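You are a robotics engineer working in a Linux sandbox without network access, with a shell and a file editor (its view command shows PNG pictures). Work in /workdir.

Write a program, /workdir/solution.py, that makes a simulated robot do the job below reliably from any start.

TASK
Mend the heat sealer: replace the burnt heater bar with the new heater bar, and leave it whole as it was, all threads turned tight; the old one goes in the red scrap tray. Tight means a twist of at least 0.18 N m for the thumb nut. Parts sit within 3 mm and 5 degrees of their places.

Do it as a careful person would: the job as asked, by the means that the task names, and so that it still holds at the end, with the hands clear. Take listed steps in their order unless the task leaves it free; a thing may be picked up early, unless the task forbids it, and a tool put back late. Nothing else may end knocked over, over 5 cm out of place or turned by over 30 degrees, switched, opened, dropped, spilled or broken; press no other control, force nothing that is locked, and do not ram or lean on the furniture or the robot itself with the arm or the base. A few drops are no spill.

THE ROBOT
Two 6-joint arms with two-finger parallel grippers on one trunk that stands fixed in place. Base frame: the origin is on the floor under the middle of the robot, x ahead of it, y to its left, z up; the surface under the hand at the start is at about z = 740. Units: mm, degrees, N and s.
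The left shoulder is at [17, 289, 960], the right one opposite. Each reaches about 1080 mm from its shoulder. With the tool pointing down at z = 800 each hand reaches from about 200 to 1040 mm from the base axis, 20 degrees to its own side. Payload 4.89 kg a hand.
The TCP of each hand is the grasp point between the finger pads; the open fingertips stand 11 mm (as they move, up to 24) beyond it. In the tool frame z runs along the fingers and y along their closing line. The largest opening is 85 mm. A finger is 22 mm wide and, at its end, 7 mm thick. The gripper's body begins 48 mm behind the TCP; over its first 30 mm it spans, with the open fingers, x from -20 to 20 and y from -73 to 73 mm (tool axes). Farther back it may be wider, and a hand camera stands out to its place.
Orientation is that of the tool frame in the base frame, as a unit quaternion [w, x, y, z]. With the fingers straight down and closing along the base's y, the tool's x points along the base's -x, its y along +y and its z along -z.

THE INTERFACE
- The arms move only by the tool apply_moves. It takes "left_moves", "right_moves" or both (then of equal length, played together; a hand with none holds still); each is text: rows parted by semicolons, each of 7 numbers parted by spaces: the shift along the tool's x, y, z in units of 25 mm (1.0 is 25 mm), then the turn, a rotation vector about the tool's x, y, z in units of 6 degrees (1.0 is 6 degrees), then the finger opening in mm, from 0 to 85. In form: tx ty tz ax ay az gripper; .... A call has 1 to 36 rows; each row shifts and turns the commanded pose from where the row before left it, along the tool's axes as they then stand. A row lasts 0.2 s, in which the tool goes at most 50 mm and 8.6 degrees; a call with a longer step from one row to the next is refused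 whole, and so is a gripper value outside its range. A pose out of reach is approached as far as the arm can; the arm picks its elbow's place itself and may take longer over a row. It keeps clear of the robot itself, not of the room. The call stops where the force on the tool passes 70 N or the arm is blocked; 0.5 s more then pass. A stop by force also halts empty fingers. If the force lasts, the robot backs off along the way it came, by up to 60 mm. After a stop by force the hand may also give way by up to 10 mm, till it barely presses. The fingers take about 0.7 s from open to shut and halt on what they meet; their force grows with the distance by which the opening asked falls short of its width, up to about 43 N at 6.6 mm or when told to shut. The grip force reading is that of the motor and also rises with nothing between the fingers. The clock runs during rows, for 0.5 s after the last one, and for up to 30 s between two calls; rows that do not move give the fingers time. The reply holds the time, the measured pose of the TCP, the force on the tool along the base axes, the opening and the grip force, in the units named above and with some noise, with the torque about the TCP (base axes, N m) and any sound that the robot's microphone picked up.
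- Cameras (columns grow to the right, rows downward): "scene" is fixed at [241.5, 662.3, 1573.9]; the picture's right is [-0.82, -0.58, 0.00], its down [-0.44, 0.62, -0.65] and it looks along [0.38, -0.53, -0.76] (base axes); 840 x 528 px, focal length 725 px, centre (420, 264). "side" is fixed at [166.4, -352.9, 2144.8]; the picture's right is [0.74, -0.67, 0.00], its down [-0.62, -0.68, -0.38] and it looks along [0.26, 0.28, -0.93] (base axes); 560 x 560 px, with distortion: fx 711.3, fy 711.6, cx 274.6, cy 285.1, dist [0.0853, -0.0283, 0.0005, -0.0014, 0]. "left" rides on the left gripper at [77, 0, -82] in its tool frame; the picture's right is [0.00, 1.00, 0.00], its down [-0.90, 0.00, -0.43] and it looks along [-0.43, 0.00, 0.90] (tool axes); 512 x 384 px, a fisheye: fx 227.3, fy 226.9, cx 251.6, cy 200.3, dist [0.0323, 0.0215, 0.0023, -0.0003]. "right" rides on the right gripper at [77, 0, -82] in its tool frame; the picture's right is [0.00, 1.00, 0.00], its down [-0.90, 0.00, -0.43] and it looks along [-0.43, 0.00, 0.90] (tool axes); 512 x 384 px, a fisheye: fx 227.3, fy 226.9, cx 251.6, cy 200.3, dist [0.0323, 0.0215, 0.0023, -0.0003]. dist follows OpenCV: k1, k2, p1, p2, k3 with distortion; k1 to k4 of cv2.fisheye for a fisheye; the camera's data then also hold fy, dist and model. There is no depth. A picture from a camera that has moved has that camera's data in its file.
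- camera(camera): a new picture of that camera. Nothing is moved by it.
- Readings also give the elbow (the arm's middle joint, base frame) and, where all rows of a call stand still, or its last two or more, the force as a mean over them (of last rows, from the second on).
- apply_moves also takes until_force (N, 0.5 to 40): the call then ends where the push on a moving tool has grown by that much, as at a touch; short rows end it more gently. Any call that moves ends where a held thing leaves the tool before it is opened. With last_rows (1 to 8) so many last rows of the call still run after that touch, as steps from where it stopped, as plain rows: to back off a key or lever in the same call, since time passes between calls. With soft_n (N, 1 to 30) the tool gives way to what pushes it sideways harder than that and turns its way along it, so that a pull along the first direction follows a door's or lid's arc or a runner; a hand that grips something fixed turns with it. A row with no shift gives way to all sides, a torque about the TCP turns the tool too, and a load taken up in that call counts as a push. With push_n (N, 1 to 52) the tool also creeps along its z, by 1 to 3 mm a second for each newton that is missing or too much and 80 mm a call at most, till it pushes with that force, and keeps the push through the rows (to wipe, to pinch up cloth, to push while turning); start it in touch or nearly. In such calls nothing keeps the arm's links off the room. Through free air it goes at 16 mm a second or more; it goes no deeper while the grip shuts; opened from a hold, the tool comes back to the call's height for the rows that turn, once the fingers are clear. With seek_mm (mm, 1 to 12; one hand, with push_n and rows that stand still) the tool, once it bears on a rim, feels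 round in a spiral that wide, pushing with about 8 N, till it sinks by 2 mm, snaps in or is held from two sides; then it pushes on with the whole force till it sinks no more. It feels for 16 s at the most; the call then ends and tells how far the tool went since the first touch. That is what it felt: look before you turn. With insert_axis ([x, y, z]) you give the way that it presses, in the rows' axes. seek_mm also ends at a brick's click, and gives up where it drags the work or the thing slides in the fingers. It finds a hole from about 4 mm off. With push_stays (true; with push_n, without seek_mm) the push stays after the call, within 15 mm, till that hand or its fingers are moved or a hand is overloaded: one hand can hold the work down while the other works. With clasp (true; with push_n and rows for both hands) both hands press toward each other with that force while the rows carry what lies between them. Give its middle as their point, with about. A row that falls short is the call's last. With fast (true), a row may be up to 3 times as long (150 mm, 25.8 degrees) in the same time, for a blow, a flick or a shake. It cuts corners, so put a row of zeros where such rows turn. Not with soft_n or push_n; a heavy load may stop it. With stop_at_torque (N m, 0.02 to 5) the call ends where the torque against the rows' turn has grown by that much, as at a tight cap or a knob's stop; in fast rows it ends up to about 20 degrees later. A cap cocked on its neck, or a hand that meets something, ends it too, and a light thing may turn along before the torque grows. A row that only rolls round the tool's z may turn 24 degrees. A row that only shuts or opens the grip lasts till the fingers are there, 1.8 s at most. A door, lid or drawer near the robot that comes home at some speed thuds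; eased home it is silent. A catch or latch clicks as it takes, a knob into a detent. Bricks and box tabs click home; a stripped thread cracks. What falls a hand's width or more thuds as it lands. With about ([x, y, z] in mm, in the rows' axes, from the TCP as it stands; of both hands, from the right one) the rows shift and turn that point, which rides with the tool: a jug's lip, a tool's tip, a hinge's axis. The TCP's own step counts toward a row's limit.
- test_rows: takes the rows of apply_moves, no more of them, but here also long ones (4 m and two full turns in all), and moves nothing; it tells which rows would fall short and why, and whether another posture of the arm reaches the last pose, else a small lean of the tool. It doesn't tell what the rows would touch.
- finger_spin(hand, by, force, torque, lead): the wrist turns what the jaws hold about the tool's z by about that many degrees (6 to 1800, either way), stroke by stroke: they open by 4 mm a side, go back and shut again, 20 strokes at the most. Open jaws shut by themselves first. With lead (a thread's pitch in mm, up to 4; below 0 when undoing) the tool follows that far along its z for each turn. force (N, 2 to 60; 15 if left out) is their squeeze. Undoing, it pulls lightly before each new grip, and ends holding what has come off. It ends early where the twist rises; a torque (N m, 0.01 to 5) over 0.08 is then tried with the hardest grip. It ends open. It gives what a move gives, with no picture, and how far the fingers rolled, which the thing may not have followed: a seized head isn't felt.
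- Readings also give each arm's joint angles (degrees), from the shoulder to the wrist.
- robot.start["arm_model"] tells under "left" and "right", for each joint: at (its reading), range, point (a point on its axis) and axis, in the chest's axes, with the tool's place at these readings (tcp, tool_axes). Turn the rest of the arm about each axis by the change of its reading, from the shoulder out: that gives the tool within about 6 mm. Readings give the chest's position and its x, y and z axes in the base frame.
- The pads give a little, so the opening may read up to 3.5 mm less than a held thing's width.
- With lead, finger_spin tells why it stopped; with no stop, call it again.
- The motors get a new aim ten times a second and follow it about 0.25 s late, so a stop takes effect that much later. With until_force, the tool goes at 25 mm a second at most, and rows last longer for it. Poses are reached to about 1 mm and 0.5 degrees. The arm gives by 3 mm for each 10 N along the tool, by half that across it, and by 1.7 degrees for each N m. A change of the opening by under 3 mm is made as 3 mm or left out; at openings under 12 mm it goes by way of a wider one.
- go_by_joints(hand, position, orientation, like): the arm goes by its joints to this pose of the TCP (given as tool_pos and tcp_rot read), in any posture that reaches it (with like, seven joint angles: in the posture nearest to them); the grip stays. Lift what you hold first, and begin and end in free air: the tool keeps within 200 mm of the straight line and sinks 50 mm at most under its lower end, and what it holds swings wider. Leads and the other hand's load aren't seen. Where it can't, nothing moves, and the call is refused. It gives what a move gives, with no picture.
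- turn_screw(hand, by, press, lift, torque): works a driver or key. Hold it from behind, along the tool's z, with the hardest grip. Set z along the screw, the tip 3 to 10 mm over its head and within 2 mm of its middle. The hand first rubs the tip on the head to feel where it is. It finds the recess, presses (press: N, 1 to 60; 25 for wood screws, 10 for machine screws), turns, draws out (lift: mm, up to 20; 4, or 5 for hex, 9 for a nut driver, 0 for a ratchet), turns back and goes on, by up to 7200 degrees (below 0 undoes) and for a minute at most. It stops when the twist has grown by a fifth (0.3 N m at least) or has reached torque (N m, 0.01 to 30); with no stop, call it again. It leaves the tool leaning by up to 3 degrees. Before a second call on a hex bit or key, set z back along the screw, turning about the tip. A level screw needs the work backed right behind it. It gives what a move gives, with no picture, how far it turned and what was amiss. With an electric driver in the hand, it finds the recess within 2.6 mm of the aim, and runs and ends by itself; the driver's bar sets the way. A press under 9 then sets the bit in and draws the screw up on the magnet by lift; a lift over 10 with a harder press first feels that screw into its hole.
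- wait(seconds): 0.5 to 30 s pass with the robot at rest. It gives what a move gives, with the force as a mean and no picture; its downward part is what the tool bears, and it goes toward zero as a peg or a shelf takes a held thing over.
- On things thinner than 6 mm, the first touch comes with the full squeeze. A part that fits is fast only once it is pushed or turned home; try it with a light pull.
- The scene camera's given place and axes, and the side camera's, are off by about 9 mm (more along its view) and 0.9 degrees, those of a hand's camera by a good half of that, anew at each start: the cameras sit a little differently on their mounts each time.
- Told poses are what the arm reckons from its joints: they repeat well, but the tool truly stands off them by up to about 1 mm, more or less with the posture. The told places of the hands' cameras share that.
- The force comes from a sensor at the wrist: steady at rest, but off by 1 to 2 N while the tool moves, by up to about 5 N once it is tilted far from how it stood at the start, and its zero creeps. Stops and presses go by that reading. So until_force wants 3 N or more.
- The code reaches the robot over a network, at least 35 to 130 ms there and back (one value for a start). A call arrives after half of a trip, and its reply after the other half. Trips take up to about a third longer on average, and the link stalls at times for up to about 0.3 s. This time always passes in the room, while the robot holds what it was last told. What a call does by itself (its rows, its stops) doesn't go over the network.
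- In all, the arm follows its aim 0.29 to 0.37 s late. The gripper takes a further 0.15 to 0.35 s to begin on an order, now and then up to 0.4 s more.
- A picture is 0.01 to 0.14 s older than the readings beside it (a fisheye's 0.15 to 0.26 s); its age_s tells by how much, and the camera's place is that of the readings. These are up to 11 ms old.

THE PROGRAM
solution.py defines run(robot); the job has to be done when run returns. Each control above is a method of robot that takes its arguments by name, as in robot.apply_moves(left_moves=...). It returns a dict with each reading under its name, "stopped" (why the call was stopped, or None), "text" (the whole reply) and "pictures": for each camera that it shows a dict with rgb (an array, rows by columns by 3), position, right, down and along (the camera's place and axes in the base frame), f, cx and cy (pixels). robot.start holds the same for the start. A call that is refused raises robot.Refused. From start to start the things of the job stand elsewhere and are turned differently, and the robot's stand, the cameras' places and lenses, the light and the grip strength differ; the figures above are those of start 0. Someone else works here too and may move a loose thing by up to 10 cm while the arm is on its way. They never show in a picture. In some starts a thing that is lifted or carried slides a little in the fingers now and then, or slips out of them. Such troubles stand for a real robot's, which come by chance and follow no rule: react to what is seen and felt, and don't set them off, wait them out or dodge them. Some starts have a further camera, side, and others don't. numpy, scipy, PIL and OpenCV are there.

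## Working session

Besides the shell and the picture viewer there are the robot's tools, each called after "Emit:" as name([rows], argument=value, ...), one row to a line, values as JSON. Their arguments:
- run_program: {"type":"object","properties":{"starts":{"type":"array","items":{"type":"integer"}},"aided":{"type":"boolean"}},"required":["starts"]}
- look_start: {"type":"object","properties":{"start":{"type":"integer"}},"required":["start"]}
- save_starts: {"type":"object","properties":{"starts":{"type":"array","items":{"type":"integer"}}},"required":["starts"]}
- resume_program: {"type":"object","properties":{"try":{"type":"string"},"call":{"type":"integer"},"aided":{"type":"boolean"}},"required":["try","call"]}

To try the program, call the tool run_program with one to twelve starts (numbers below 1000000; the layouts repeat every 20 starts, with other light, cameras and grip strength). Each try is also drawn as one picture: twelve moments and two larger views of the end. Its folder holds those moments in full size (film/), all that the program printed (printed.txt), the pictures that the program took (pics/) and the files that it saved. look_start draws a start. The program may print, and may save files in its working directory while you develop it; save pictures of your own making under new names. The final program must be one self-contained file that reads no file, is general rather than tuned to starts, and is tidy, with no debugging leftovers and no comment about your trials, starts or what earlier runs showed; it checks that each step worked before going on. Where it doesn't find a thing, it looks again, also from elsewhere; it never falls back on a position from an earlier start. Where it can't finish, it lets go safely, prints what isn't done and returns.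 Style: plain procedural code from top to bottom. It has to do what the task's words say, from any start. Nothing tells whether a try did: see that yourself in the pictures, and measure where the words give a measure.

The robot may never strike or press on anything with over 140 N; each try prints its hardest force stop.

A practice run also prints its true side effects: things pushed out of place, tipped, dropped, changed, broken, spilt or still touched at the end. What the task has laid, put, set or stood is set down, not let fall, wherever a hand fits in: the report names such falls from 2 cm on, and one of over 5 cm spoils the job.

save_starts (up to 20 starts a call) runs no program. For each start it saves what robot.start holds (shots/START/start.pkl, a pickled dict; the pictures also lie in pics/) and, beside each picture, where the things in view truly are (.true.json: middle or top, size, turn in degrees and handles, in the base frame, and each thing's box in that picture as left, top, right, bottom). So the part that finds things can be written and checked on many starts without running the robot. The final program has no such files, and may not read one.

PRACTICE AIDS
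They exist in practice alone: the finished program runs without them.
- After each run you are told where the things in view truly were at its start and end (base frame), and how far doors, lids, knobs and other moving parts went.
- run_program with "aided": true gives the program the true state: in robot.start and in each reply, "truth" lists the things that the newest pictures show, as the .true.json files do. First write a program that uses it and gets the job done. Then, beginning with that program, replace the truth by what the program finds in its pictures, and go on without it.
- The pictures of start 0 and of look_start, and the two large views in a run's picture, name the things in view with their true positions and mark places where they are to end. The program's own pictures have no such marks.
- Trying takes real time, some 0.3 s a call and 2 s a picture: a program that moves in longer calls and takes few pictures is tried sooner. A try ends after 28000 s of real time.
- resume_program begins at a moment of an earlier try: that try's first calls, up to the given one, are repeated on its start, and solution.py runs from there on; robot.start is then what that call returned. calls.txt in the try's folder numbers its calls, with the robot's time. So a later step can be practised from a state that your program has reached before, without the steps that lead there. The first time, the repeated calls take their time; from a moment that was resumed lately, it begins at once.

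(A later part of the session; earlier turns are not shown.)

```bash
cd /workdir && cat src/10_vision.py
```

```text
# ---------------------------------------------------------------- cameras

def make_view(picture, hand=None):
    """A picture together with what is needed to project into it."""
    axes = np.column_stack([picture['right'], picture['down'], picture['along']])
    view = {'colours': picture['rgb'].astype(np.float32) + 4, 'hand': hand,
            'place': np.array(picture['position'], float), 'axes': Rotation.from_matrix(axes).as_matrix(),
            'focal': np.array([picture['f'], picture.get('fy', picture['f'])]),
            'centre': np.array([picture['cx'], picture['cy']]) - 0.5,
            'dist': np.array(picture.get('dist', np.zeros(5)), float),
            'fisheye': picture.get('model') == 'fisheye'}
    if hand:
        view['tool_place'], view['tool_axes'] = tool_pose(hand)
        view['opening'] = reading(hand, 'grip_width')
    return view


def look(hand):
    """A new view from the hand's camera."""
    return make_view(state['robot'].camera(camera=hand)['pictures'][hand], hand)


def camera_pose(view):
    """Place and axes of the view's camera, corrected for how it sits on its mount."""
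    mount = mounts.get(view['hand'], np.zeros(6))
    turn = Rotation.from_rotvec(np.radians(mount[3:])).as_matrix()
    return view['place'] + view['axes'] @ mount[:3], view['axes'] @ turn


def project(view, points):
    """Pixels (column, row) of points given in the base frame."""
    place, axes = camera_pose(view)
    rays = (points - place) @ axes
    k = view['dist']
    if view['fisheye']:
        off_axis = np.maximum(np.linalg.norm(rays[..., :2], axis=-1), 1e-9)
        angle = np.minimum(np.arctan2(off_axis, rays[..., 2]), 1.6)
        scale = angle * np.polyval([k[3], k[2], k[1], k[0], 1], angle ** 2) / off_axis
    else:
        depth = np.maximum(rays[..., 2], 1.0)
        spread = np.minimum((rays[..., :2] ** 2).sum(-1) / depth ** 2, 1.0)
        scale = np.polyval([k[1], k[0], 1], spread) / depth
    return rays[..., :2] * scale[..., None] * view['focal'] + view['centre']


def in_sight(view, points):
    """Which points lie inside the picture and are not hidden by the camera's own gripper."""
    pixels = project(view, points)
    rows, columns = view['colours'].shape[:2]
    seen = (pixels > 3).all(-1) & (pixels < [columns - 4, rows - 4]).all(-1)
    if view['hand']:
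        seen &= np.linalg.norm(pixels - [columns / 2, rows / 2], axis=-1) < 0.49 * columns
        eye = (camera_pose(view)[0] - view['tool_place']) @ view['tool_axes']
        rays = (points - view['tool_place']) @ view['tool_axes'] - eye
        run = np.minimum(rays[..., 0], -1e-3)
        front, back = (13 - eye[0]) / run, np.minimum((-12 - eye[0]) / run, 1)
        depth = eye[2] + front * rays[..., 2]
        inner, outer = [np.abs(eye[1] + part * rays[..., 1]) - view['opening'] / 2 for part in (back, front)]
        tip = np.interp(view['opening'], [30, 60, 85], [28, 23, 16])
        finger = (depth < tip) & (inner > -1.5) & (outer < np.interp(tip - depth, [0, 25, 45], [20, 35, 90]))
        seen &= ~((front < 1) & (finger | (depth < -50)))
    return seen


def sample(view, pixels):
    """Colours at a grid of pixels."""
    return cv2.remap(view['colours'], pixels.astype(np.float32), None, cv2.INTER_LINEAR, borderMode=cv2.BORDER_REPLICATE)


def turn_z(yaw):
    return Rotation.from_euler('z', yaw, degrees=True).as_matrix()


def axes_of(pose):
    """The axes of a thing; its pose is x, y, z of the middle of its top, its yaw and its pitch."""
    return Rotation.from_euler('ZY', pose[3:5], degrees=True).as_matrix()


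def to_base(pose, points):
    """Points of a thing's own frame in the base frame."""
    return np.asarray(points, float) @ axes_of(pose).T + pose[:3]


def to_own(pose, points):
    """Points of the base frame in a thing's own frame."""
    return (np.asarray(points, float) - pose[:3]) @ axes_of(pose)


# ---------------------------------------------------------------- coarse search

def over_deck(points, margin=0.0):
    """Which points of the sealer's frame lie over or under its deck."""
    x, y = points[..., 0], points[..., 1]
    return (x > SEALER_NEAR - margin) & (x < SEALER_FAR + margin) & (np.abs(y) < SEALER_HALF + margin)


def behind_sealer(view, points):
    """Which points below the deck are hidden by it."""
    eye, own = to_own(state['sealer'], camera_pose(view)[0]), to_own(state['sealer'], points)
    return (own[..., 2] < -10) & over_deck(own - (eye - own) * own[..., 2:] / (eye[2] - own[..., 2:]))


def search(views, centre, radius, height, feature, score, yaws):
    """The best few matches of a pattern of boxes in the views, laid over each other as a map at the given height.

    feature turns colours into one number; score gets a function that gives the mean of that
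    number in a box (x0, x1, y0, y1) of the thing's own frame. Returns scores and poses, the best first.
    """
    step = 2.0 if radius <= 150 else 3.0 if radius < 300 else 4.0
    margin = int(PATTERN_REACH / step)
    half = int(radius / step) + margin
    size = 2 * half + 1
    ticks = (np.arange(size) - half) * step
    grid = np.stack(np.broadcast_arrays(ticks[None] + centre[0], ticks[:, None] + centre[1], height), -1)
    layers = np.zeros((size, size, 2), np.float32)
    for view in views:
        seen = in_sight(view, grid) & ~behind_sealer(view, grid)
        layers += np.dstack([feature(sample(view, project(view, grid))) * seen, seen])
    inner = ticks[margin:size - margin]
    beyond = np.hypot(inner[None], inner[:, None]) > radius
    matches = []
    for yaw in yaws:
        sums = cv2.integral(cv2.warpAffine(layers, cv2.getRotationMatrix2D((half, half), float(yaw), 1), (size, size)),
                            sdepth=cv2.CV_32F)

        def box(x0, x1, y0, y1):
            x0, x1, y0, y1 = [int(np.floor(v / step + 1)) + margin for v in (x0, x1, y0, y1)]
            n = len(inner)
            total = (sums[y1:y1 + n, x1:x1 + n] - sums[y0:y0 + n, x1:x1 + n]
                     - sums[y1:y1 + n, x0:x0 + n] + sums[y0:y0 + n, x0:x0 + n])
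            enough = total[..., 1] > 0.6 * (x1 - x0) * (y1 - y0)
            return np.where(enough, total[..., 0] / np.maximum(total[..., 1], 1e-3), np.nan)

        scores = np.nan_to_num(score(box), nan=-np.inf)
        scores[beyond] = -np.inf
        for _ in range(4):
            row, column = np.unravel_index(np.argmax(scores), scores.shape)
            if scores[row, column] > 0:
                x, y, _ = turn_z(yaw) @ [inner[column], inner[row], 0]
                matches.append((float(scores[row, column]), np.array([centre[0] + x, centre[1] + y, height, yaw, 0])))
            scores[np.hypot(inner[None] - inner[column], inner[:, None] - inner[row]) < 24] = -np.inf
    best = []
    for match in sorted(matches, key=lambda each: -each[0]):
        if len(best) < 5 and all(np.linalg.norm(match[1][:2] - pose[:2]) > 24 for _, pose in best):
            best.append(match)
    return best


def blueness(rgb):
    return np.clip((np.log(rgb[..., 2] / rgb[..., 0]) + 0.05) / 0.25, 0, 1)


def redness(rgb):
    return np.clip((np.log(rgb[..., 0] * rgb[..., 2] / rgb[..., 1] ** 2) - 0.2) / 0.25, 0, 1) * (rgb[..., 0] > rgb[..., 2])


def ramp(values, low, high):
    return np.clip((values - low) / (high - low), 0, 1)


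def warmth(rgb):
    """How much warmer than the wood of the table the colours are."""
    ratio = np.log(rgb[..., 0] / rgb[..., 2])
    return ratio - np.median(np.r_[0.45, ratio[(ratio > 0.2) & (ratio < 0.7)]])


def greyness(rgb):
    return np.interp(warmth(rgb), [-0.78, -0.6, -0.24, -0.07], [0, 1, 1, 0]) * ramp(rgb.max(-1), 40, 80)


def grey_or_tape(rgb):
    return greyness(rgb) + ramp(warmth(rgb), 0.1, 0.25) * (1 - redness(rgb))


def darkness(rgb):
    return -np.log(rgb.max(-1)) - redness(rgb) - np.clip(2 * np.log(rgb[..., 2] / rgb[..., 0]) - 0.4, 0, 0.6)


def sealer_score(box):
    """A blue block whose near end and two sides border on something else."""
    inside = [box(-126, -104, -36, 36), box(-100, 0, -38, -18), box(-100, 0, 18, 38),
              box(0, 100, -38, -18), box(0, 100, 18, 38)]
    outside = [box(-158, -134, -36, 36), box(-120, 60, -70, -46), box(-120, 60, 46, 70)]
    return np.mean(inside, 0) - np.mean(outside, 0)


def tray_score(box):
    """A red rectangle of the tray's size."""
    inside = [box(-120, -40, -50, 50), box(-40, 40, -50, 50), box(40, 120, -50, 50)]
    outside = [box(-145, -127, -50, 50), box(127, 145, -50, 50), box(-110, 110, -75, -57), box(-110, 110, 57, 75)]
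    return np.mean(inside, 0) - np.nan_to_num(outside, nan=0.3).mean(0)


def strip_score(box):
    """A strip of a bar's length that stands out from its flanks all along, and stops at both ends."""
    cuts = np.linspace(-LENGTH / 2 + 3, LENGTH / 2 - 3, 6)
    cores = [box(a, b, -6, 6) for a, b in zip(cuts, cuts[1:])]
    flanks = [(box(a, b, 12, 20), box(a, b, -20, -12)) for a, b in zip(cuts, cuts[1:])]
    steps = [core - (np.fmax(*sides) + np.fmin(*sides)) / 2 for core, sides in zip(cores, flanks)]
    ends = [box(x - 8, x + 8, -6, 6) - box(1.22 * x - 6, 1.22 * x + 6, -6, 6) for x in (-87, 87)]
    weakest = np.min(steps, 0)
    return 0.5 * weakest + np.minimum(0.5 * np.mean(steps, 0) + 0.5 * np.minimum(*ends) + 0.25 * np.add(*ends), 4 * weakest)


def nut_score(box):
    """A dark spot of the nut's size with lighter ground on at least three sides."""
    sides = np.sort([box(19, 27, -9, 9), box(-27, -19, -9, 9), box(-9, 9, 19, 27), box(-9, 9, -27, -19)], 0)
    return box(-9, 9, -9, 9) - (sides[2] + sides[3]) / 2


# ---------------------------------------------------------------- fine fits
#
# A shape lists outline points in a thing's own frame, one to a row, with three numbers each for the place,
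# the direction of the outline, the outward direction, and how the colour changes on the way outward.

def outline(points, along, outward, change):
    return np.hstack([np.broadcast_to(each, points.shape) for each in (points, along, outward, change)])


def line_shape(start, end, count, outward, change):
    """A straight piece of outline in the top of a thing."""
    outward = np.array([*outward, 0.0])
    return outline(np.linspace([*start, 0], [*end, 0], count), np.cross(outward, UP), outward, change)


def box_shape(length, width, change, counts=(40, 12)):
    """A rectangle in the top of a thing, without its corners."""
    x, y, gap = length / 2, width / 2, min(1.5, width / 4)
    return np.vstack([line_shape((2 - x, s * y), (x - 2, s * y), counts[0], (0, s), change) for s in (-1, 1)]
                     + [line_shape((s * x, gap - y), (s * x, y - gap), counts[1], (s, 0), change) for s in (-1, 1)])


def ring_shape(x, radius, count, change):
    """A circle in the top of a thing."""
    angles = (np.arange(count) + 0.5) * 2 * np.pi / count
    rays = np.column_stack([np.cos(angles), np.sin(angles), 0 * angles])
    return outline([x, 0, 0] + radius * rays, np.cross(rays, UP), rays, change)


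def sealer_shape(eye):
    """The skyline of the rounded top edges of the sealer's body, as seen from a point above it."""
    shape = np.vstack([line_shape((SEALER_NEAR + 12, s * SEALER_HALF), (125, s * SEALER_HALF), 50, (0, s), LESS_BLUE)
                       for s in (-1, 1)] + [line_shape((SEALER_NEAR, -30), (SEALER_NEAR, 30), 30, (-1, 0), LESS_BLUE)])
    outward = shape[:, 6:9]
    core = shape[:, :3] - SEALER_ROUND * (outward + UP)
    slope = np.arctan2(((core - eye) * outward).sum(1), eye[2] - core[:, 2])[:, None]
    shape[:, :3] = core + SEALER_ROUND * (np.cos(slope) * outward + np.sin(slope) * UP)
    return shape


def new_bar_shape(eye):
    """The white bar with its two holes and its grey heater strip."""
    return np.vstack([box_shape(LENGTH, WIDTH['new bar'], DARKER), box_shape(*HEATER_SIZE, LIGHTER, (30, 4))]
                     + [ring_shape(x, BAR_HOLE, 16, LIGHTER) for x in NUTS.values()])


def cover_shape(eye):
    """The brown tape of the cover, and its steel ends, which may look lighter or darker than the ground.

    From afar the thin steel rim blurs into the tape, so the tape looks narrower; its far half is left out.
    """
    blur = max(np.linalg.norm(eye) - 100, 0) / 300
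    tape = box_shape(TAPE_SIZE[0], TAPE_SIZE[1] - 2 * blur, LESS_BROWN)
    ends = box_shape(LENGTH, WIDTH['cover'], ANY_CHANGE, (60, 8))
    return np.vstack([tape[(tape[:, 0] * eye[0] > 0) | (tape[:, 6] != 0)], ends[np.abs(ends[:, 0]) > TAPE_SIZE[0] / 2 + 3]]
                     + [ring_shape(x, COVER_HOLE - blur, 12, ANY_CHANGE) for x in NUTS.values()])


def skyline_shape(eye, width, height, change):
    """The skyline of a plain bar: its top edges, but the bottom edges of the faces that are seen."""
    shape = box_shape(LENGTH, width, change)
    shape[:, 2] -= height * (((eye - shape[:, :3]) * shape[:, 6:9]).sum(1) > 0)
    return shape


def burnt_bar_shape(eye):
    return skyline_shape(eye, WIDTH['burnt bar'], HEIGHT['burnt bar'], LIGHTER)


def cylinder_shape(eye, radius, top, bottom):
    """The skyline of a dark cylinder about the z axis: rims between a seen and an unseen face, and its flanks."""
    pieces = []
    for height, way in ((top, 1), (bottom, -1)):
        rim = ring_shape(0, radius, int(4 * radius), LIGHTER)
        rim[:, 2], rim[:, 8] = height, way
        pieces.append(rim[(rim[:, 6:8] @ eye[:2] > radius) != (way * (eye[2] - height) > 0)])
    if np.hypot(*eye[:2]) > 0.4 * abs(eye[2]):
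        for way in (-1, 1):
            angle = np.arctan2(eye[1], eye[0]) + way * np.arccos(radius / np.hypot(*eye[:2]))
            ray = np.array([np.cos(angle), np.sin(angle), 0])
            pieces.append(outline(radius * ray + np.linspace(top, bottom, 7)[1:-1, None] * UP, UP, ray, LIGHTER))
    return np.vstack(pieces)


def nut_shape(eye):
    """The skyline of a thumb nut's head and boss, and from nearby its bore, where an end faces the eye."""
    pieces = []
    if np.linalg.norm(eye) < 250 and abs(eye[2]) > 0.7 * np.linalg.norm(eye):
        pieces.append(ring_shape(0, NUT_BORE, 16, 2 * np.array(LIGHTER)))
        pieces[0][:, 2] = 0 if eye[2] > 0 else NUT_BODY[1][2]
    for body, (radius, top, bottom) in (NUT_BODY, NUT_BODY[::-1]):
        shape = cylinder_shape(eye, *body)
        sight = shape[:, None, :3] + np.linspace(-30, 30, 61)[:, None] * eye / np.linalg.norm(eye)
        within = (np.hypot(sight[..., 0], sight[..., 1]) < radius + 0.5) & (sight[..., 2] < top + 0.5) & (sight[..., 2] > bottom - 0.5)
        pieces.append(shape[~within.any(1)])
    return np.vstack(pieces)


def find_edges(view, pose, shape, reach):
    """The strongest edge near each outline point, looking up to reach pixels along its normal.

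    Returns the pixels found, the normals, and which of the points gave an edge.
    """
    points = to_base(pose, shape[:, :3])
    pixels = project(view, points)
    along, outward = [project(view, to_base(pose, shape[:, :3] + 0.5 * shape[:, i:i + 3])) - pixels for i in (3, 6)]
    along /= np.maximum(np.linalg.norm(along, axis=1, keepdims=True), 1e-9)
    normals = along[:, ::-1] * [1, -1]
    normals *= np.sign((outward * normals).sum(1))[:, None]
    offsets = np.arange(-reach - 1, reach + 1.01, 0.25)
    lines = pixels[:, None] + offsets[None, :, None] * normals[:, None]
    profile = np.mean([sample(view, lines + s * along[:, None]) for s in (-0.8, 0, 0.8)], 0)
    change = 4 * gaussian_filter1d(profile, 3.0, axis=1, order=1, mode='nearest')
    strength = np.where(shape[:, 9:].any(1)[:, None], (change * shape[:, None, 9:]).sum(-1), np.abs(change).mean(-1))
    peak = np.argmax(strength[:, 3:-3], 1) + 3
    before, top, after = [strength[np.arange(len(peak)), peak + i] for i in (-1, 0, 1)]
    shift = 0.25 * np.clip(0.5 * (after - before) / np.maximum(2 * top - before - after, 1e-6), -1, 1)
    good = (top > EDGE_STRENGTH) & (top >= before) & (top >= after) & in_sight(view, points)
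    return pixels + (offsets[peak] + shift)[:, None] * normals, normals, good


def fit_pose(views, shape_from, guess, leeway, reaches):
    """Fit a thing's pose so that its shape lies on the edges in the views.

    leeway tells how far each number may be expected to lie from the guess. Six further numbers after the
    pose's five fit the camera's seat on its mount too. Returns the pose and the share of the outline that
    lies on an edge, for the worst of its lengthwise part, its crosswise part and each kind of colour change.
    """
    guess, leeway = np.array(guess, float), np.array(leeway, float)

    def pose_of(steps):
        numbers = guess + steps * leeway
        if len(numbers) > 5:
            mounts[views[0]['hand']] = numbers[5:]
        return numbers[:5]

    def gaps(steps):
        pose = pose_of(steps)
        return np.concatenate([((project(view, to_base(pose, shape[:, :3])) - found) * normals).sum(1)
                               for view, shape, (found, normals, _) in zip(views, shapes, edges)])

    steps = np.zeros(len(guess))
    for reach in reaches:
        pose = pose_of(steps)
        shapes = [shape_from(to_own(pose, camera_pose(view)[0])) for view in views]
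        edges = [find_edges(view, pose, shape, reach) for view, shape in zip(views, shapes)]
        good = np.concatenate([edge[2] for edge in edges])
        steps = least_squares(lambda trial: np.r_[gaps(trial)[good], 0.4 * trial], steps,
                              loss='cauchy', f_scale=max(0.2 * reach, 0.7), max_nfev=20).x
    pose, hits = pose_of(steps), good & (np.abs(gaps(steps)) < 1.0)
    seen = np.concatenate([in_sight(view, to_base(pose, shape[:, :3])) for view, shape in zip(views, shapes)])
    rows = np.vstack(shapes)
    crosswise = np.abs(rows[:, 4]) > 0.7
    kinds = [crosswise, ~crosswise] + [(rows[:, 9:] == change).all(1) for change in np.unique(rows[:, 9:], axis=0)]
    return pose, min((hits & kind).sum() / max((seen & kind).sum(), 0.3 * kind.sum(), 1) for kind in kinds)


# For each part: its feature, its score and the turns to try in the search, and its shape when upright.
ALL_TURNS = range(-90, 90, 3)
LOOKS = {'near nut': (darkness, nut_score, [0], nut_shape),
         'far nut': (darkness, nut_score, [0], nut_shape),
         'cover': (grey_or_tape, strip_score, ALL_TURNS, cover_shape),
         'burnt bar': (darkness, strip_score, ALL_TURNS, burnt_bar_shape),
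         'new bar': (greyness, strip_score, ALL_TURNS, new_bar_shape)}
```

```bash
cd /workdir && cat src/20_find.py
```

```text
# ---------------------------------------------------------------- finding the sealer and the tray

def table_height():
    return state['sealer'][2] - DECK


def in_tray(point, margin=0.0):
    return 'tray' in state and (np.abs(to_own(state['tray'], point)[:2]) < TRAY_SIZE[:2] / 2 + margin).all()


def ground_under(point):
    """The height of the deck, the tray's floor or the table under a point."""
    x, y, _ = to_own(state['sealer'], point)
    if SEALER_NEAR < x < SEALER_FAR and abs(y) < SEALER_HALF:
        return state['sealer'][2]
    return table_height() + TRAY_FLOOR * in_tray(point)


def spot_sealer(view, centre, radius):
    """The score and rough pose of the sealer in a view."""
    matches = search(view, centre, radius, state['sealer'][2], blueness, sealer_score, range(-40, 41, 4))
    return matches[0] if matches else (0, None)


def first_guesses(pictures):
    """Places to look for the sealer: those that the first pictures suggest, then all along the table."""
    found = [spot_sealer(make_view(picture, name if name in SIDE else None), (520, 0), 400)
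             for name, picture in pictures.items()]
    found = sorted([each for each in found if each[0] > 0.4], key=lambda each: -each[0])
    return [pose for _, pose in found] + [np.array([480.0, y]) for y in (0, -200, 200)]


def find_sealer(hand, guesses):
    """Look down on each guessed place in turn, till the sealer is seen well."""
    for guess in guesses:
        for _ in range(3):
            lookout = [min(guess[0], 620) - 10, guess[1], table_height() + 290]
            place = arms[hand]['place']
            play(hand, rows_to(hand, [min(place[0], lookout[0]), place[1], max(place[2], lookout[2] - 80)])
                 + rows_to(hand, lookout, pointing_down(0)) + still_rows(hand))
            view = look(hand)
            score, pose = spot_sealer(view, guess, 250)
            if score < 0.5:
                break
            fitted, share = fit_pose([view], sealer_shape, pose, [5, 5, 15, 2, 0], (12, 5, 2))
            if np.linalg.norm(pose[:2] - guess[:2]) < 45 and share > GOOD_FIT:
                state['sealer'][[0, 1, 3]] = fitted[[0, 1, 3]]
                return
            guess = pose
    raise Setback('the sealer was not found')


def calibration_views(hand):
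    """Views of the sealer from several sides, each with the camera over its middle line."""
    views = []
    for x, height, yaw in [(-70, 104, 0), (-40, 94, 80), (-40, 94, -80), (-85, 72, 0)]:
        yaw += state['sealer'][3]
        go(hand, to_base(state['sealer'], [x, 0, height]) + turn_z(yaw) @ [77, 0, 0], pointing_down(yaw))
        views.append(look(hand))
    return views


def fit_mount(hand, views):
    """Fit the camera's seat on its mount and the sealer's pose together."""
    pose, share = fit_pose(views, sealer_shape, np.r_[state['sealer'], np.zeros(6)],
                           [8, 8, 0, 3, 0, 5, 5, 8, 0.7, 0.7, 0.7], (20, 10, 4, 2))
    if share < 0.7:
        raise Setback('the views of the sealer do not agree')
    state['sealer'] = pose


def feel_nut(hand, nut):
    """Touch the top of a nut on its stud, and tell how much higher it is than when screwed down."""
    expected = seat_of(nut)[:3] + FINGERTIP * UP
    travel(hand, expected + 22 * UP, state['sealer'][3])
    grip(hand, 0)
    felt = lower(hand, expected[2] - 22, force=4, step=1.0)
    excess = tool_pose(hand)[0][2] - expected[2]
    play(hand, rows_to(hand, expected + 30 * UP) + grip_rows(hand, 40))
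    if not felt:
        raise Setback(f'the {nut} was not felt')
    return excess


def bring_in(hand, guesses):
    """Bring the hand over the sealer, in place of the other one, and calibrate its camera on it.

    While the near nut is still on, a touch on it gives the height of the deck.
    """
    rest(OTHER[hand])
    if hand not in state['calibrated']:
        mounts.pop(hand, None)
    find_sealer(hand, guesses)
    if hand not in state['calibrated']:
        views = calibration_views(hand)
        fit_mount(hand, views)
        if not state['calibrated']:
            state['sealer'][2] += feel_nut(hand, 'near nut')
            fit_mount(hand, views)
        state['calibrated'].append(hand)


def hover(hand):
    """Stand over the middle of the sealer and measure its pose anew. Returns the view."""
    for height in (CARRY, CARRY, CARRY + 100, CARRY, CARRY):
        travel(hand, to_base(state['sealer'], [-8, 0, height]), state['sealer'][3])
        view = look(hand)
        pose, share = fit_pose([view], sealer_shape, state['sealer'], [5, 5, 0, 2, 0], (12, 5, 2))
        if share < GOOD_FIT:
            score, rough = spot_sealer(view, state['sealer'], 150)
            if score > 0.5:
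                pose, share = fit_pose([view], sealer_shape, rough, [5, 5, 0, 2, 0], (12, 5, 2))
        if share > GOOD_FIT:
            moved = np.abs(pose - state['sealer']).max()
            state['sealer'] = pose
            if moved < 5 and height == CARRY:
                return view
    raise Setback('the sealer was not seen')


def lookouts(hand):
    """Places high over the table from which all the ground round the sealer is seen."""
    spots = [(20, 200), (20, 0), (20, -170), (130, 250), (-90, 300), (-110, 80), (-110, -130), (40, 400)]
    return [to_base(state['sealer'], [x, SIDE[hand] * y, 220]) for x, y in spots]


def spot_tray(view):
    """Note the pose of the tray, and tell whether the view shows it."""
    matches = search(view, view['tool_place'], 250, table_height() + TRAY_SIZE[2] / 2, redness, tray_score, ALL_TURNS)
    if not matches or matches[0][0] < 0.6:
        return False
    state['tray'] = matches[0][1]
    return True


def find_tray(hand):
    """Look for the scrap tray from one lookout after another."""
    grip(hand, 85)
    for place in lookouts(hand):
        travel(hand, place, state['sealer'][3])
        if spot_tray(look(hand)):
            return
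    raise Setback('the scrap tray was not found')


# ---------------------------------------------------------------- finding the parts

def note(part, condition, top):
    """Keep in mind how and where a part lies."""
    status[part], places[part] = condition, to_own(state['sealer'], top[:3])


def place_of(part):
    return to_base(state['sealer'], places[part])


def seat_of(part):
    """The pose that a part has when it is fitted."""
    return np.r_[to_base(state['sealer'], seats[part]), state['sealer'][3:]]


def is_another(part, pose):
    """Whether a pose is where another part of that kind is known to lie."""
    return any(np.linalg.norm(place_of(other)[:2] - pose[:2]) < 18 for other in places
               if other != part and (other in NUTS) == (part in NUTS) and status[other] != 'fallen')


def candidates(view, part, centre, radius, feature, score, yaws):
    """Rough poses at which a part may lie on the table, in the tray or on the deck."""
    found = []
    for ground in (table_height(), state['sealer'][2]):
        for _, rough in search(view, centre, radius, ground + 0.6 * HEIGHT[part], feature, score, yaws):
            if abs(ground_under(rough[:3]) - ground) < 20 and not is_another(part, rough):
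                found.append(np.r_[rough[:2], ground_under(rough[:3]) + HEIGHT[part], rough[3:]])
    return found


def spot_part(view, part, centre, radius):
    """The pose of a part that lies upright in a view, or None. The centre of the search may be a pose to try."""
    feature, score, yaws, shape = LOOKS[part]
    guesses = candidates(view, part, centre, radius, feature, score, yaws) + ([centre] if len(centre) == 5 else [])
    fits = [fit_pose([view], shape, guess, [5, 5, 0, 0 if part in NUTS else 3, 0], (7, 4, 2)) for guess in guesses]
    pose, share = max(fits, key=lambda fit: fit[1], default=(None, 0))
    return pose if share > GOOD_FIT else None


def vantages(part):
    """Places from which the ground round a part's last place is seen from several sides."""
    x, y, _ = places[part]
    return [to_base(state['sealer'], [min(x + ahead, 90), y + aside, 160])
            for ahead, aside in [(40, 0), (40, -100), (40, 100), (-50, 0)]]


def find_part(hand, part):
    """The pose of a loose part: look round its last place, then from one lookout after another."""
    grip(hand, 85)
    for place in (vantages(part) if part in places else []) + lookouts(hand):
        travel(hand, place, state['sealer'][3])
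        pose = spot_part(look(hand), part, place, 250)
        if pose is not None:
            note(part, 'loose', pose)
            return pose
    raise Setback(f'the {part} was not found')


def is_seated(hand, part):
    """Whether a bar or the cover is seen on its seat."""
    grip(hand, 45)
    view = hover(hand)
    pose, share = fit_pose([view], LOOKS[part][3], seat_of(part), [3, 3, 4, 1, 2], (8, 4, 2))
    if share < GOOD_FIT or np.abs(pose - seat_of(part)).max() > 3:
        return False
    note(part, 'fitted', seat_of(part))
    return True


def held_pose(view, part):
    """The pose of a bar or the cover between the fingers."""
    yaw = yaw_of(view['tool_axes'])
    best, nominal = (None, 0), view['tool_place'] + (HEIGHT[part] - HOLD) * UP
    for slide, pitch in [(0, 0), (6, 0), (-6, 0), (0, 8), (0, -8), (13, 0), (-13, 0), (0, 16), (0, -16)]:
        guess = np.r_[nominal + turn_z(yaw) @ [slide, 0, 0], yaw, pitch]
        best = max(best, fit_pose([view], LOOKS[part][3], guess, [4, 2, 4, 1, 4], (9, 4, 2, 2)), key=lambda fit: fit[1])
        if best[1] > 0.8:
            break
    if best[1] < GOOD_FIT:
        raise Setback(f'the {part} does not sit well in the fingers')
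    return best[0]


def find_free_places(hand):
    """Note places on bare table beside the sealer with room for a bar and the fingers, the handiest first."""
    sealer, step = state['sealer'], 4.0
    grip(hand, 85)
    travel(hand, lookouts(hand)[0], sealer[3])
    view = look(hand)
    own = np.stack(np.broadcast_arrays(np.arange(-220, 260, step)[:, None],
                                       SIDE[hand] * np.arange(60, 520, step)[None], -DECK), -1)
    grid = to_base(sealer, own)
    seen = in_sight(view, grid)
    tones = cv2.GaussianBlur(np.log(sample(view, project(view, grid))), (0, 0), 0.8)
    hues = tones[..., :2] - tones[..., 1:]
    odd = np.abs(hues - np.median(hues[seen], 0)).max(-1) > 0.09
    edgy = cv2.morphologyEx(tones[..., 1], cv2.MORPH_GRADIENT, np.ones((3, 3))) > 0.35
    clutter = cv2.morphologyEx((odd | edgy).astype(np.uint8), cv2.MORPH_OPEN, np.ones((2, 2)))
    bare = np.pad(seen & (clutter == 0), 1).astype(np.uint8)
    room = step * cv2.distanceTransform(bare, cv2.DIST_L2, 5)[1:-1, 1:-1]
    room = cv2.erode(room, np.ones((int((LENGTH - 50) / step), 1)))
    cost = np.linalg.norm(own[..., :2] - [0, SIDE[hand] * 130], axis=-1) + 15 * np.maximum(60 - room, 0)
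    cost[room < 35] = np.inf
    state['free'] = []
    while len(state['free']) < 3 and np.isfinite(cost.min()):
        state['free'].append(grid[np.unravel_index(np.argmin(cost), cost.shape)])
        cost[np.linalg.norm(grid - state['free'][-1], axis=-1) < 60] = np.inf
    if not state['free']:
        raise Setback('there is no free place on the table')
```

```bash
cd /workdir && cat src/30_handle.py src/40_steps.py
```

```text
# ---------------------------------------------------------------- picking up and setting down

def box_points(low, high):
    """Points that fill a box."""
    ticks = [np.linspace(a, b, int((b - a) / 7) + 2) for a, b in zip(low, high)]
    return np.stack(np.meshgrid(*ticks), -1).reshape(-1, 3)


def obstacles(part):
    """Points in all that the gripper must keep clear of when it takes a part."""
    boxes = SEALER_BOXES + [((x - 3, -3, 0), (x + 3, 3, STUD_TIP)) for x in NUTS.values()]
    for other in places:
        if other != part and (status[other] == 'fitted' or other in NUTS and status[other] != 'fallen'):
            half = np.array([WIDTH[other] if other in NUTS else LENGTH, WIDTH[other], 0]) / 2
            boxes.append((places[other] - half - HEIGHT[other] * UP, places[other] + half))
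    points = [to_base(state['sealer'], box_points(*box)) for box in boxes]
    if 'tray' in state:
        tray = box_points(-TRAY_SIZE / 2, TRAY_SIZE / 2)
        points.append(to_base(state['tray'], tray[(np.abs(tray[:, :2]) > TRAY_SIZE[:2] / 2 - 3).any(1)]))
    return np.vstack(points)


def clearance(points, place, yaw, opening):
    """The least distance from the downward gripper and its camera to the points, with the TCP at a place."""
    half = opening / 2
    sections = [(11, half + 8, -20), (13, half + 13, 5), (16, half + 24, 15), (18, half + 34, 24),
                (20, max(63, half + 32), 55), (50, 63, 85)]
    x, y, z = ((points - place) @ turn_z(yaw)).T
    gaps = [np.max([np.abs(x) - across, np.abs(y) - along, bottom - z], 0) for across, along, bottom in sections]
    return np.min(gaps + [np.max([np.abs(x + 78) - 24, np.abs(y) - 20, 60 - z], 0)])


def plan_grip(part, pose):
    """The place and yaw of the TCP for a grip on the middle of a part, and the room that it leaves."""
    ahead, place = state['sealer'][3], to_base(pose, [0, 0, HOLD - HEIGHT[part]])
    turn = (pose[3] - ahead + 90) % 180 - 90
    turns = range(90, -91, -15) if part in NUTS else [each for each in (turn, turn - 180, turn + 180) if abs(each) < 120]
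    points = obstacles(part)
    points = points[np.linalg.norm(points[:, :2] - place[:2], axis=1) < 120]
    rooms = [min(clearance(points, place, ahead + each, WIDTH[part] + 10), 3) if len(points) else 3 for each in turns]
    return place, ahead + turns[np.argmax(rooms)], max(rooms)


def take_hold(hand, part):
    """Shut the fingers and check that the part is between them."""
    grip(hand, 0)
    if abs(reading(hand, 'grip_width') - WIDTH[part]) > 2.5:
        status[part] = 'fallen'
        grip(hand, WIDTH[part] + 10)
        raise Setback(f'the fingers did not close on the {part}')
    arms[hand]['holds'] = part


def let_go(hand, condition):
    """Open the fingers a little and draw them up from the part."""
    part, arms[hand]['holds'] = arms[hand]['holds'], None
    grip(hand, WIDTH[part] + 9)
    note(part, condition, tool_pose(hand)[0] + (HEIGHT[part] - HOLD) * UP)
    go(hand, arms[hand]['place'] + 35 * UP)


def reach_round(hand, part, place, yaw):
    """Sink the opened fingers round a part, with the TCP ending at a place."""
    play(hand, grip_rows(hand, WIDTH[part] + 10) + rows_to(hand, place + 28 * UP, pointing_down(yaw)) + still_rows(hand))
    go(hand, place + 24 * UP, pointing_down(yaw))
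    if lower(hand, place[2], force=6, step=3.0):
        blocked = arms[hand]['place'][2] > place[2] + 3
        go(hand, arms[hand]['place'] + (30 if blocked else 2) * UP)
        if blocked:
            raise Setback(f'the fingers met something on their way to the {part}')


def drag_clear(hand, part, pose):
    """Press on a part that lies too near the sealer, and drag it away from there."""
    own = to_own(state['sealer'], pose[:3])
    nearest = np.clip(own * [1, 1, 0], [SEALER_NEAR, -SEALER_HALF, 0], [SEALER_FAR, SEALER_HALF, 0])
    gap = np.linalg.norm((own - nearest)[:2])
    if not 0 < gap < 60:
        raise Setback(f'there is no room to take the {part}')
    away = axes_of(state['sealer']) @ ((own - nearest) * [1, 1, 0] / gap)
    start = pose[:3] + max(19 - gap, 0) * away + FINGERTIP * UP
    grip(hand, 0)
    travel(hand, start + 25 * UP, np.degrees(np.arctan2(away[1], away[0])) % 360 - 180)
    if lower(hand, start[2] - 8, force=4):
        play(hand, still_rows(hand, 4) + rows_to(hand, arms[hand]['place'] + (65 - gap) * away, step=5.0), push_n=7)
    go(hand, arms[hand]['place'] + 30 * UP)
    note(part, 'loose', pose[:3] + (65 - gap) * away)


def pick_up(hand, part):
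    """Take a loose part by its middle, after a close look at it."""
    pose = np.r_[place_of(part), state['sealer'][3:]] if status[part] == 'laid aside' else find_part(hand, part)
    for _ in range(6):
        place, yaw, room = plan_grip(part, pose)
        grip(hand, 45)
        travel(hand, place + (65 if room > 0 else 110) * UP, yaw)
        seen = spot_part(look(hand), part, pose, 120)
        if seen is None:
            pose = find_part(hand, part)
            continue
        moved = np.linalg.norm(seen[:2] - pose[:2])
        if part not in NUTS or status[part] != 'laid aside' or moved > 2.5:
            pose = seen
        note(part, 'loose', pose)
        place, turned, room = plan_grip(part, pose)
        if room < 1:
            drag_clear(hand, part, pose)
            pose = find_part(hand, part)
        elif moved < 8 and abs(turned - yaw) < 16:
            reach_round(hand, part, place, turned)
            take_hold(hand, part)
            return
    raise Setback(f'the {part} was not reached')


def set_down(hand, place, yaw):
    """Lower the held part till it rests, and tell how much higher than the given place that is."""
    travel(hand, place + (HOLD + 30) * UP, yaw)
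    if not lower(hand, place[2] + HOLD + 7, force=6, step=4.0):
        lower(hand, place[2] + HOLD - 5, force=5, step=1.5)
    return tool_pose(hand)[0][2] - HOLD - place[2]


def lay_aside(hand):
    """Set a held nut on the deck beside its stud, or another part on a free place of the table."""
    part, ahead = arms[hand]['holds'], state['sealer'][3]
    if part in NUTS:
        spots = [to_base(state['sealer'], [NUTS[part] * share, LANE, 0]) for share in (1, 0.65)]
    else:
        spots = state['free']
    for place in spots:
        if set_down(hand, place, ahead + 90 * (part in NUTS)) < 9:
            break
    let_go(hand, 'laid aside')


# ---------------------------------------------------------------- the nuts

def recentre(hand, centre):
    """Shift the middle of the strokes by what the sideways force at the end of a stroke tells."""
    force = reading(hand, 'wrist_force') @ axes_of(state['sealer'])
    return centre + axes_of(state['sealer']) @ np.clip(SIDEWAYS_GIVE * force * [0.6, 0.3, 0], -0.7, 0.7)


def regrip(hand, nut, centre, yaw):
    """Let go of a nut on its stud, roll back and take it again. Returns the force and twist read while open."""
    arms[hand]['holds'] = None
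    play(hand, rows_to(hand, centre) + grip_rows(hand, 35)
         + roll_rows(hand, yaw - yaw_of(arms[hand]['axes'])) + still_rows(hand, 1))
    play(hand, rows_to(hand, centre, pointing_down(yaw)) + still_rows(hand, 3))
    zeros = reading(hand, 'wrist_force')[2], reading(hand, 'torque')[2]
    take_hold(hand, nut)
    return zeros


def unscrew(hand, nut):
    """Turn a nut off its stud and lift it clear."""
    grip(hand, 35)
    hover(hand)
    start, centre = state['sealer'][3] - STROKE / 2, place_of(nut) + (HOLD - HEIGHT[nut] + 0.5) * UP
    rise = PITCH * STROKE / 360
    travel(hand, centre + 28 * UP, start)
    reach_round(hand, nut, centre, start)
    for _ in range(30):
        zero, _ = regrip(hand, nut, centre, start)
        play(hand, roll_rows(hand, STROKE) + rise_rows(hand, rise) + still_rows(hand, 3), touching=True)
        centre = recentre(hand, centre) + rise * UP * (places[nut][2] < seats[nut][2] + THREAD)
        note(nut, 'fitted', centre + (HEIGHT[nut] - HOLD - 0.5) * UP)
        play(hand, rise_rows(hand, 2.5) + still_rows(hand, 3), touching=True)
        if zero - reading(hand, 'wrist_force')[2] < 2.5 and not play(hand, rise_rows(hand, 12, 1.5), until_force=4):
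            status[nut], seats[nut][:2] = 'loose', places[nut][:2]
            return
    raise Setback(f'the {nut} does not come off')


def circle_rows(hand, radius):
    """Rows that take the hand once round a small level circle about its place."""
    middle, rows = arms[hand]['place'], []
    for angle in np.linspace(0, 2 * np.pi, 11):
        rows += rows_to(hand, middle + radius * np.array([np.cos(angle), np.sin(angle), 0]))
    return rows + rows_to(hand, middle)


def rub(hand, goal, axes, radius):
    """Rub a part that is caught on the tip of a stud round a small circle, under a light push."""
    lower(hand, goal[2] - 4, force=4, step=0.7)
    caught = tool_pose(hand)[0][2]
    go(hand, np.r_[goal[:2], caught + 2], axes)
    play(hand, rows_to(hand, [*goal[:2], caught - 1.5], axes, 1.0) + circle_rows(hand, radius), touching=True)


def is_on_stud(hand):
    """Whether the stud is in the held nut's bore: lifted a little, the nut is then stopped on both sides."""
    start, sideways = arms[hand]['place'], axes_of(state['sealer']) @ [4, 0, 0]
    for way in (1, -1):
        play(hand, rows_to(hand, start + 1.5 * UP) + still_rows(hand), touching=True)
        stopped = play(hand, rows_to(hand, start + 1.5 * UP + way * sideways, step=0.5), touching=True, until_force=4)
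        if not stopped:
            break
    play(hand, rows_to(hand, start + 1.5 * UP) + still_rows(hand), touching=True)
    return stopped


def start_nut(hand, nut):
    """Put the held nut over its stud, down to the start of the thread. Returns the place of the TCP there."""
    goal, yaw = seat_of(nut)[:3] + (THREAD + HOLD - HEIGHT[nut]) * UP, state['sealer'][3] + STROKE / 2
    travel(hand, goal + 16 * UP, yaw)
    settle(hand, goal + 11 * UP, pointing_down(yaw))
    for radius in (0, 0.8, 1.5, 2.2, 3.0):
        if radius:
            rub(hand, goal, pointing_down(yaw), radius)
        lower(hand, goal[2] - 4, force=4, step=0.7)
        centre = tool_pose(hand)[0]
        if centre[2] < goal[2] + 4 and is_on_stud(hand):
            note(nut, 'fitted', centre + (HEIGHT[nut] - HOLD) * UP)
            return centre
    go(hand, goal + 16 * UP)
    raise Setback(f'the {nut} does not go onto its stud')


def tighten(hand, zero):
    """Turn the held nut on in small steps, and tell whether it bore a tight twist twice within a stroke.

    The twist falls back whenever the pads slip, so its highest readings count.
    """
    twists = [0]
    for _ in range(int(STROKE / 6)):
        play(hand, roll_rows(hand, -6) + still_rows(hand, 3), touching=True)
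        twists = sorted(twists + [reading(hand, 'torque')[2] - zero])
        if twists[-2] > TIGHT_TWIST:
            break
    return twists[-2] > LEAST_TWIST


def screw_down(hand, nut, centre):
    """Turn a started nut down its stud and tighten it."""
    start, lowest = state['sealer'][3] + STROKE / 2, seat_of(nut)[2] + HOLD - HEIGHT[nut] + 0.5
    play(hand, rows_to(hand, centre) + still_rows(hand), touching=True)
    for _ in range(30):
        seated = play(hand, roll_rows(hand, -STROKE, 15.0) + still_rows(hand), touching=True, stop_at_torque=SEATED_TWIST)
        if not seated:
            centre = recentre(hand, centre)
            centre[2] = max(centre[2] - PITCH * STROKE / 360, lowest)
        note(nut, 'fitted', centre + (HEIGHT[nut] - HOLD) * UP)
        _, zero = regrip(hand, nut, centre, start)
        if seated:
            if tighten(hand, zero):
                let_go(hand, 'fitted')
                return
            regrip(hand, nut, centre, start)
    raise Setback(f'the {nut} does not come down on the cover')


# ---------------------------------------------------------------- the bars and the cover

def lift_off(hand, part):
    """Take a bar or the cover by its middle and draw it up off the studs."""
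    grip(hand, WIDTH[part] + 10)
    hover(hand)
    reach_round(hand, part, to_base(state['sealer'], [0, 0, HOLD]), state['sealer'][3])
    take_hold(hand, part)
    if play(hand, rise_rows(hand, STUD_TIP + 6, 3.0), until_force=12):
        lower(hand, state['sealer'][2] + HOLD)
        raise Setback(f'the {part} sticks on the studs')
    status[part] = 'loose'


def seat_strip(hand, part):
    """Put the held bar or cover over both studs, down on its seat. Where it is caught, rub it in."""
    for _ in range(4):
        pose = held_pose(hover(hand), part)
        place, axes = tool_pose(hand)
        if abs(pose[4]) > 12 or np.abs(to_own(pose, place) - [0, 0, HOLD - HEIGHT[part]]).max() > 12:
            raise Setback(f'the {part} has slid too far in the fingers')
        goal, axes = to_base(seat_of(part), to_own(pose, place)), axes_of(seat_of(part)) @ axes_of(pose).T @ axes
        settle(hand, goal + (STUD_TIP + 4) * UP, axes)
        for radius in (0, 0.7, 0.7, 1.2):
            if radius:
                rub(hand, goal, axes, radius)
            lower(hand, goal[2] - 3, force=4, step=0.7)
            if tool_pose(hand)[0][2] < goal[2] + 2.5:
                let_go(hand, 'loose')
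                return
        go(hand, goal + (STUD_TIP + 10) * UP)
    raise Setback(f'the {part} does not go onto the studs')


# ---------------------------------------------------------------- the job

def fetch(hand, part):
    """Take a part from wherever it is."""
    if status[part] == 'fallen' and part not in NUTS:
        is_seated(hand, part)
    if status[part] != 'fitted':
        pick_up(hand, part)
    elif part in NUTS:
        unscrew(hand, part)
    else:
        lift_off(hand, part)


def take_off(hand, part):
    if part not in NUTS:
        find_free_places(hand)
    fetch(hand, part)
    lay_aside(hand)


def scrap(hand, part):
    find_free_places(hand)
    find_tray(hand)
    fetch(hand, part)
    if abs(set_down(hand, np.r_[state['tray'][:2], table_height() + TRAY_FLOOR], state['tray'][3])) > 12:
        raise Setback(f'the {part} did not reach the floor of the tray')
    let_go(hand, 'loose')
    find_tray(hand)
    if not in_tray(find_part(hand, part)[:3], -5):
        raise Setback(f'the {part} is not in the tray')
    status[part] = 'scrapped'


def fit_strip(hand, part):
    if status[part] == 'fallen' and is_seated(hand, part):
        return
    find_free_places(hand)
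    pick_up(hand, part)
    seat_strip(hand, part)
    if not is_seated(hand, part):
        status[part] = 'fallen'
        raise Setback(f'the {part} is not on its seat')


def fit_nut(hand, nut):
    grip(hand, 35)
    hover(hand)
    fetch(hand, nut)
    screw_down(hand, nut, start_nut(hand, nut))
    if abs(feel_nut(hand, nut)) > 2:
        raise Setback(f'the {nut} is not down on the cover')


def clear_hand(hand):
    """Free the hand of what it holds: leave a fitted part where it is, and lay another aside."""
    part = arms[hand]['holds']
    if part and status[part] == 'fitted':
        let_go(hand, 'fitted')
    elif part:
        lay_aside(hand)


def persist(hand, step, *arguments):
    """Do a step, beginning it anew after each setback."""
    for _ in range(ATTEMPTS):
        try:
            clear_hand(hand)
            return step(hand, *arguments)
        except Setback as setback:
            print(f'Setback: {setback}.')
    raise Setback(f'{ATTEMPTS} attempts failed')


def begin(robot):
    """Set down what is known before the first look."""
    for record in (state, arms, mounts, places, seats, status):
        record.clear()
    state.update(robot=robot, reply=robot.start, calibrated=[], sealer=np.array([0, 0, USUAL_TABLE + DECK, 0, 0]))
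    for hand in SIDE:
        place, axes = tool_pose(hand)
        arms[hand] = {'place': place, 'axes': axes, 'opening': 85, 'readings': 0, 'holds': None}
    for part in HEIGHT:
        seats[part] = np.array([NUTS.get(part, 0), 0, HEIGHT[part] + HEIGHT['cover'] * (part in NUTS)])
        places[part], status[part] = seats[part].copy(), 'fitted'
    del places['new bar']
    status['new bar'] = 'loose'


def run(robot):
    begin(robot)
    worker, helper = 'right', 'left'
    try:
        persist(worker, bring_in, first_guesses(robot.start['pictures']))
        persist(worker, find_part, 'new bar')
        for part in ('near nut', 'far nut', 'cover'):
            persist(worker, take_off, part)
        persist(helper, bring_in, [state['sealer']])
        persist(helper, scrap, 'burnt bar')
        persist(worker, bring_in, [state['sealer']])
        for part in ('new bar', 'cover'):
            persist(worker, fit_strip, part)
        for nut in ('near nut', 'far nut'):
            persist(worker, fit_nut, nut)
        print('The sealer is mended.')
    except (Setback, robot.Refused) as trouble:
        print(f'Not finished: {trouble}. The parts are left so: {status}.')
    for hand in SIDE:
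        try:
            persist(hand, rest)
        except (Setback, robot.Refused) as trouble:
            print(f'The {hand} hand is not back at rest: {trouble}.')
```

```bash
cd /workdir && cat src_v2/*.py > solution.py && python3 -c "import solution" && cat dev.py && cat vl.py && cat cases.py && cat t20.py
```

```text
# ---- development logging (not part of the final program)
import pickle, functools, traceback
np.set_printoptions(precision=2, suppress=True, linewidth=200)
LOG = open('log.txt', 'w'); VIEWS = []; CALLS = [0]
def log(*a):
    print('[%d t%.0f]' % (CALLS[0], state['reply']['time']), *a, file=LOG, flush=True)
def _short(v):
    if isinstance(v, dict): return 'view'
    if isinstance(v, (list, tuple)): return '(' + ', '.join(_short(x) for x in v[:4]) + ')'
    if isinstance(v, (float, np.floating)): return '%.2f' % v
    if callable(v): return v.__name__
    return str(v)
def _truth(): return state['reply'].get('truth') or []
def _wrap(name, before=False):
    f = globals()[name]
    @functools.wraps(f)
    def g(*a, **k):
        if before: log('>>', name, _short(a))
        r = f(*a, **k)
        log('  ', name, '' if before else _short(a), '->', _short(r)); return r
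    globals()[name] = g
for _n in DEV_STEPS if 'DEV_STEPS' in globals() else 'bring_in take_off scrap fit_strip fit_nut pick_up find_part drag_clear lay_aside screw_down start_nut seat_strip rub tighten rescue turn_over tip_nut'.split():
    if _n in globals(): _wrap(_n, True)
for _n in 'fit_pose spot_part held_pose is_seated plan_grip set_down spot_tray spot_sealer is_on_stud feel_nut note'.split():
    if _n in globals(): _wrap(_n)
class _Robot:
    def __init__(s, r): s.r = r; s.start = r.start; s.Refused = r.Refused
    def camera(s, camera):
        r = s.r.camera(camera=camera); CALLS[0] += 1
        p = dict(r['pictures'][camera]); p['rgb'] = cv2.imencode('.png', p['rgb'])[1]
        VIEWS.append(dict(call=CALLS[0], hand=camera, pic=p, truth=r.get('truth'), mounts=dict(mounts), sealer=state['sealer'].copy(),
                          read={k: v for k, v in state['reply'].items() if k not in ('pictures', 'truth', 'arm_model')}))
        log('camera', camera, [(t['name'][:7], t['centre'], t.get('yaw'), t.get('tilt')) for t in r.get('truth') or [] if 'centre' in t and t['name'][:3] in ('new', 'bur', 'jaw', 'thu')])
        return r
    def apply_moves(s, **k):
        r = s.r.apply_moves(**k); CALLS[0] += 1
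        h = 'left' if 'left_moves' in k else 'right'; q = r[h + '_tcp_rot']
        R = Rotation.from_quat([q[1], q[2], q[3], q[0]]).as_matrix()
        extra = [l[:120] for l in r['text'].split('\n') if not l.startswith(('time', 'left', 'right', 'chest', 'stopped'))]
        print('[%d t%.0f]' % (CALLS[0], r['time']), h[0], 'n%d' % (k[h + '_moves'].count(';') + 1), {a: b for a, b in k.items() if 'moves' not in a} or '',
              r[h + '_tool_pos'], 'e', np.round(np.array(r[h + '_tool_pos']) - arms[h]['place'], 1), 'yaw%.1f' % yaw_of(R), 'F', r[h + '_wrist_force'], 'T', r[h + '_torque'], 'w', r[h + '_grip_width'],
              (r['stopped'] or '')[:70], extra or '', file=LOG, flush=True)
        return r
_run = run
def run(robot):
    try: _run(_Robot(robot))
    except Exception: print(traceback.format_exc()[-900:])
    finally:
        print('time', state['reply']['time'], 'calls', CALLS[0]); pickle.dump(VIEWS, open('views.pkl', 'wb'))
import pickle,numpy as np,cv2
import final as F
from PIL import Image
np.set_printoptions(precision=2,suppress=True,linewidth=190)
_c={}
def views(run):
    if run not in _c: _c[run]={v['call']:v for v in pickle.load(open(f'/workdir/runs/{run}/views.pkl','rb'))}
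    return _c[run]
def get(run,call):
    d=views(run)[call]; p=dict(d['pic']); p['rgb']=cv2.imdecode(p['rgb'],1)
    F.state['reply']=d['read']; F.state['sealer']=d['sealer'].copy(); F.mounts.clear(); F.mounts.update(d['mounts'])
    v=F.make_view(p,d['hand']); v['truth']=d['truth']; v['rgb']=v['colours'][...,:3]-4; return v
def tr(v,name): return [t for t in v['truth'] or [] if t['name'].startswith(name) and 'centre' in t]
def rect(v,pose,xr,yr,st=.25):
    g=np.stack(np.broadcast_arrays(np.arange(*xr,st)[None],np.arange(*yr,st)[:,None],0.),-1)
    return F.sample(v,F.project(v,F.to_base(np.array(pose,float),g)))[...,:3]
def save(im,f='tmp/a.png'): Image.fromarray(np.clip(im,0,255).astype(np.uint8)).save(f)
def overlay(v,pose,shape,sc=3,col=(255,0,0),im=None):
    if im is None: im=cv2.resize(v['rgb'],None,fx=sc,fy=sc,interpolation=cv2.INTER_CUBIC).clip(0,255).astype(np.uint8)
    sh=shape(F.to_own(pose,F.camera_pose(v)[0])); P=F.to_base(pose,sh[:,:3])
    for p,s in zip(F.project(v,P),F.in_sight(v,P)): cv2.circle(im,tuple(((p+.5)*sc-.5).round().astype(int).tolist()),1,col if s else (0,255,255),-1)
    return im
from vl import *
import glob
def cases(pattern='017_*'):
    out=[]
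    for r in sorted(glob.glob('runs/'+pattern)):
        for i,c in enumerate(pickle.load(open(r+'/cases.pkl','rb'))):
            c['run']=r[5:]; c['id']=r.split('start')[1]+'.%d'%i; out.append(c)
    return out
def load(c,calls=None):
    V=[get(c['run'],k) for k in (calls or c['calls'])]
    F.places.clear(); F.places.update({k:(v if len(v)==5 else np.r_[v,0,0]) if getattr(F,'POSE5',0) else v for k,v in c['places'].items()}); F.status.clear(); F.status.update(c['status'])
    F.state.pop('tray',None)
    if c['tray'] is not None: F.state['tray']=c['tray']
    return V
from cases import *
import sys,time
seen=set()
for c in cases():
    t=c['truth']
    if not t: continue
    key=(c['run'],c['part'],t['tilt']//10,tuple(np.round(np.array(t['centre'])/15)))
    if key in seen or (sys.argv[1]=='nut')!=(c['part'] in F.NUTS): continue
    seen.add(key); V=load(c,c['calls'][:3]); part=c['part']; ft,sc,yaws,_=F.LOOKS[part]; ce=np.array(t['centre'])
    centre=F.place_of(part); M=[]
    for g in (740,796):
        for h in (10,22):
            M+=[(s,p) for s,p in F.search(V,centre,150,g+h,ft,sc,yaws) if abs(F.ground_under(p[:3])-g)<20]
    M.sort(key=lambda m:-m[0])
    near=lambda p:np.linalg.norm(p[:2]-ce[:2])<20
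    good=[m for m in M if near(m[1])]
    allp=[np.array(o['centre']) for v in V for o in v['truth'] if 'centre' in o and o['name'][:3] in (('thu',) if part in F.NUTS else ('jaw','new','bur')) and np.linalg.norm(np.array(o['centre'])-ce)>3]
    def other(p): return any(np.linalg.norm(p[:2]-o[:2])<(15 if part in F.NUTS else 45) for o in allp)
    bad=[m for m in M if np.linalg.norm(m[1][:2]-ce[:2])>(20 if part in F.NUTS else 50) and not other(m[1])]
    print(c['id'],part[:3],'t%d'%t['tilt'],F.to_own(F.state['sealer'],ce).round(),'%.2f %s'%(good[0][0],(good[0][1][:3]-ce).round()) if good else 'NONE','| bad %.2f %s'%(bad[0][0],F.to_own(F.state['sealer'],bad[0][1][:3]).round()) if bad and bad[0][0]>.35 else '')
```

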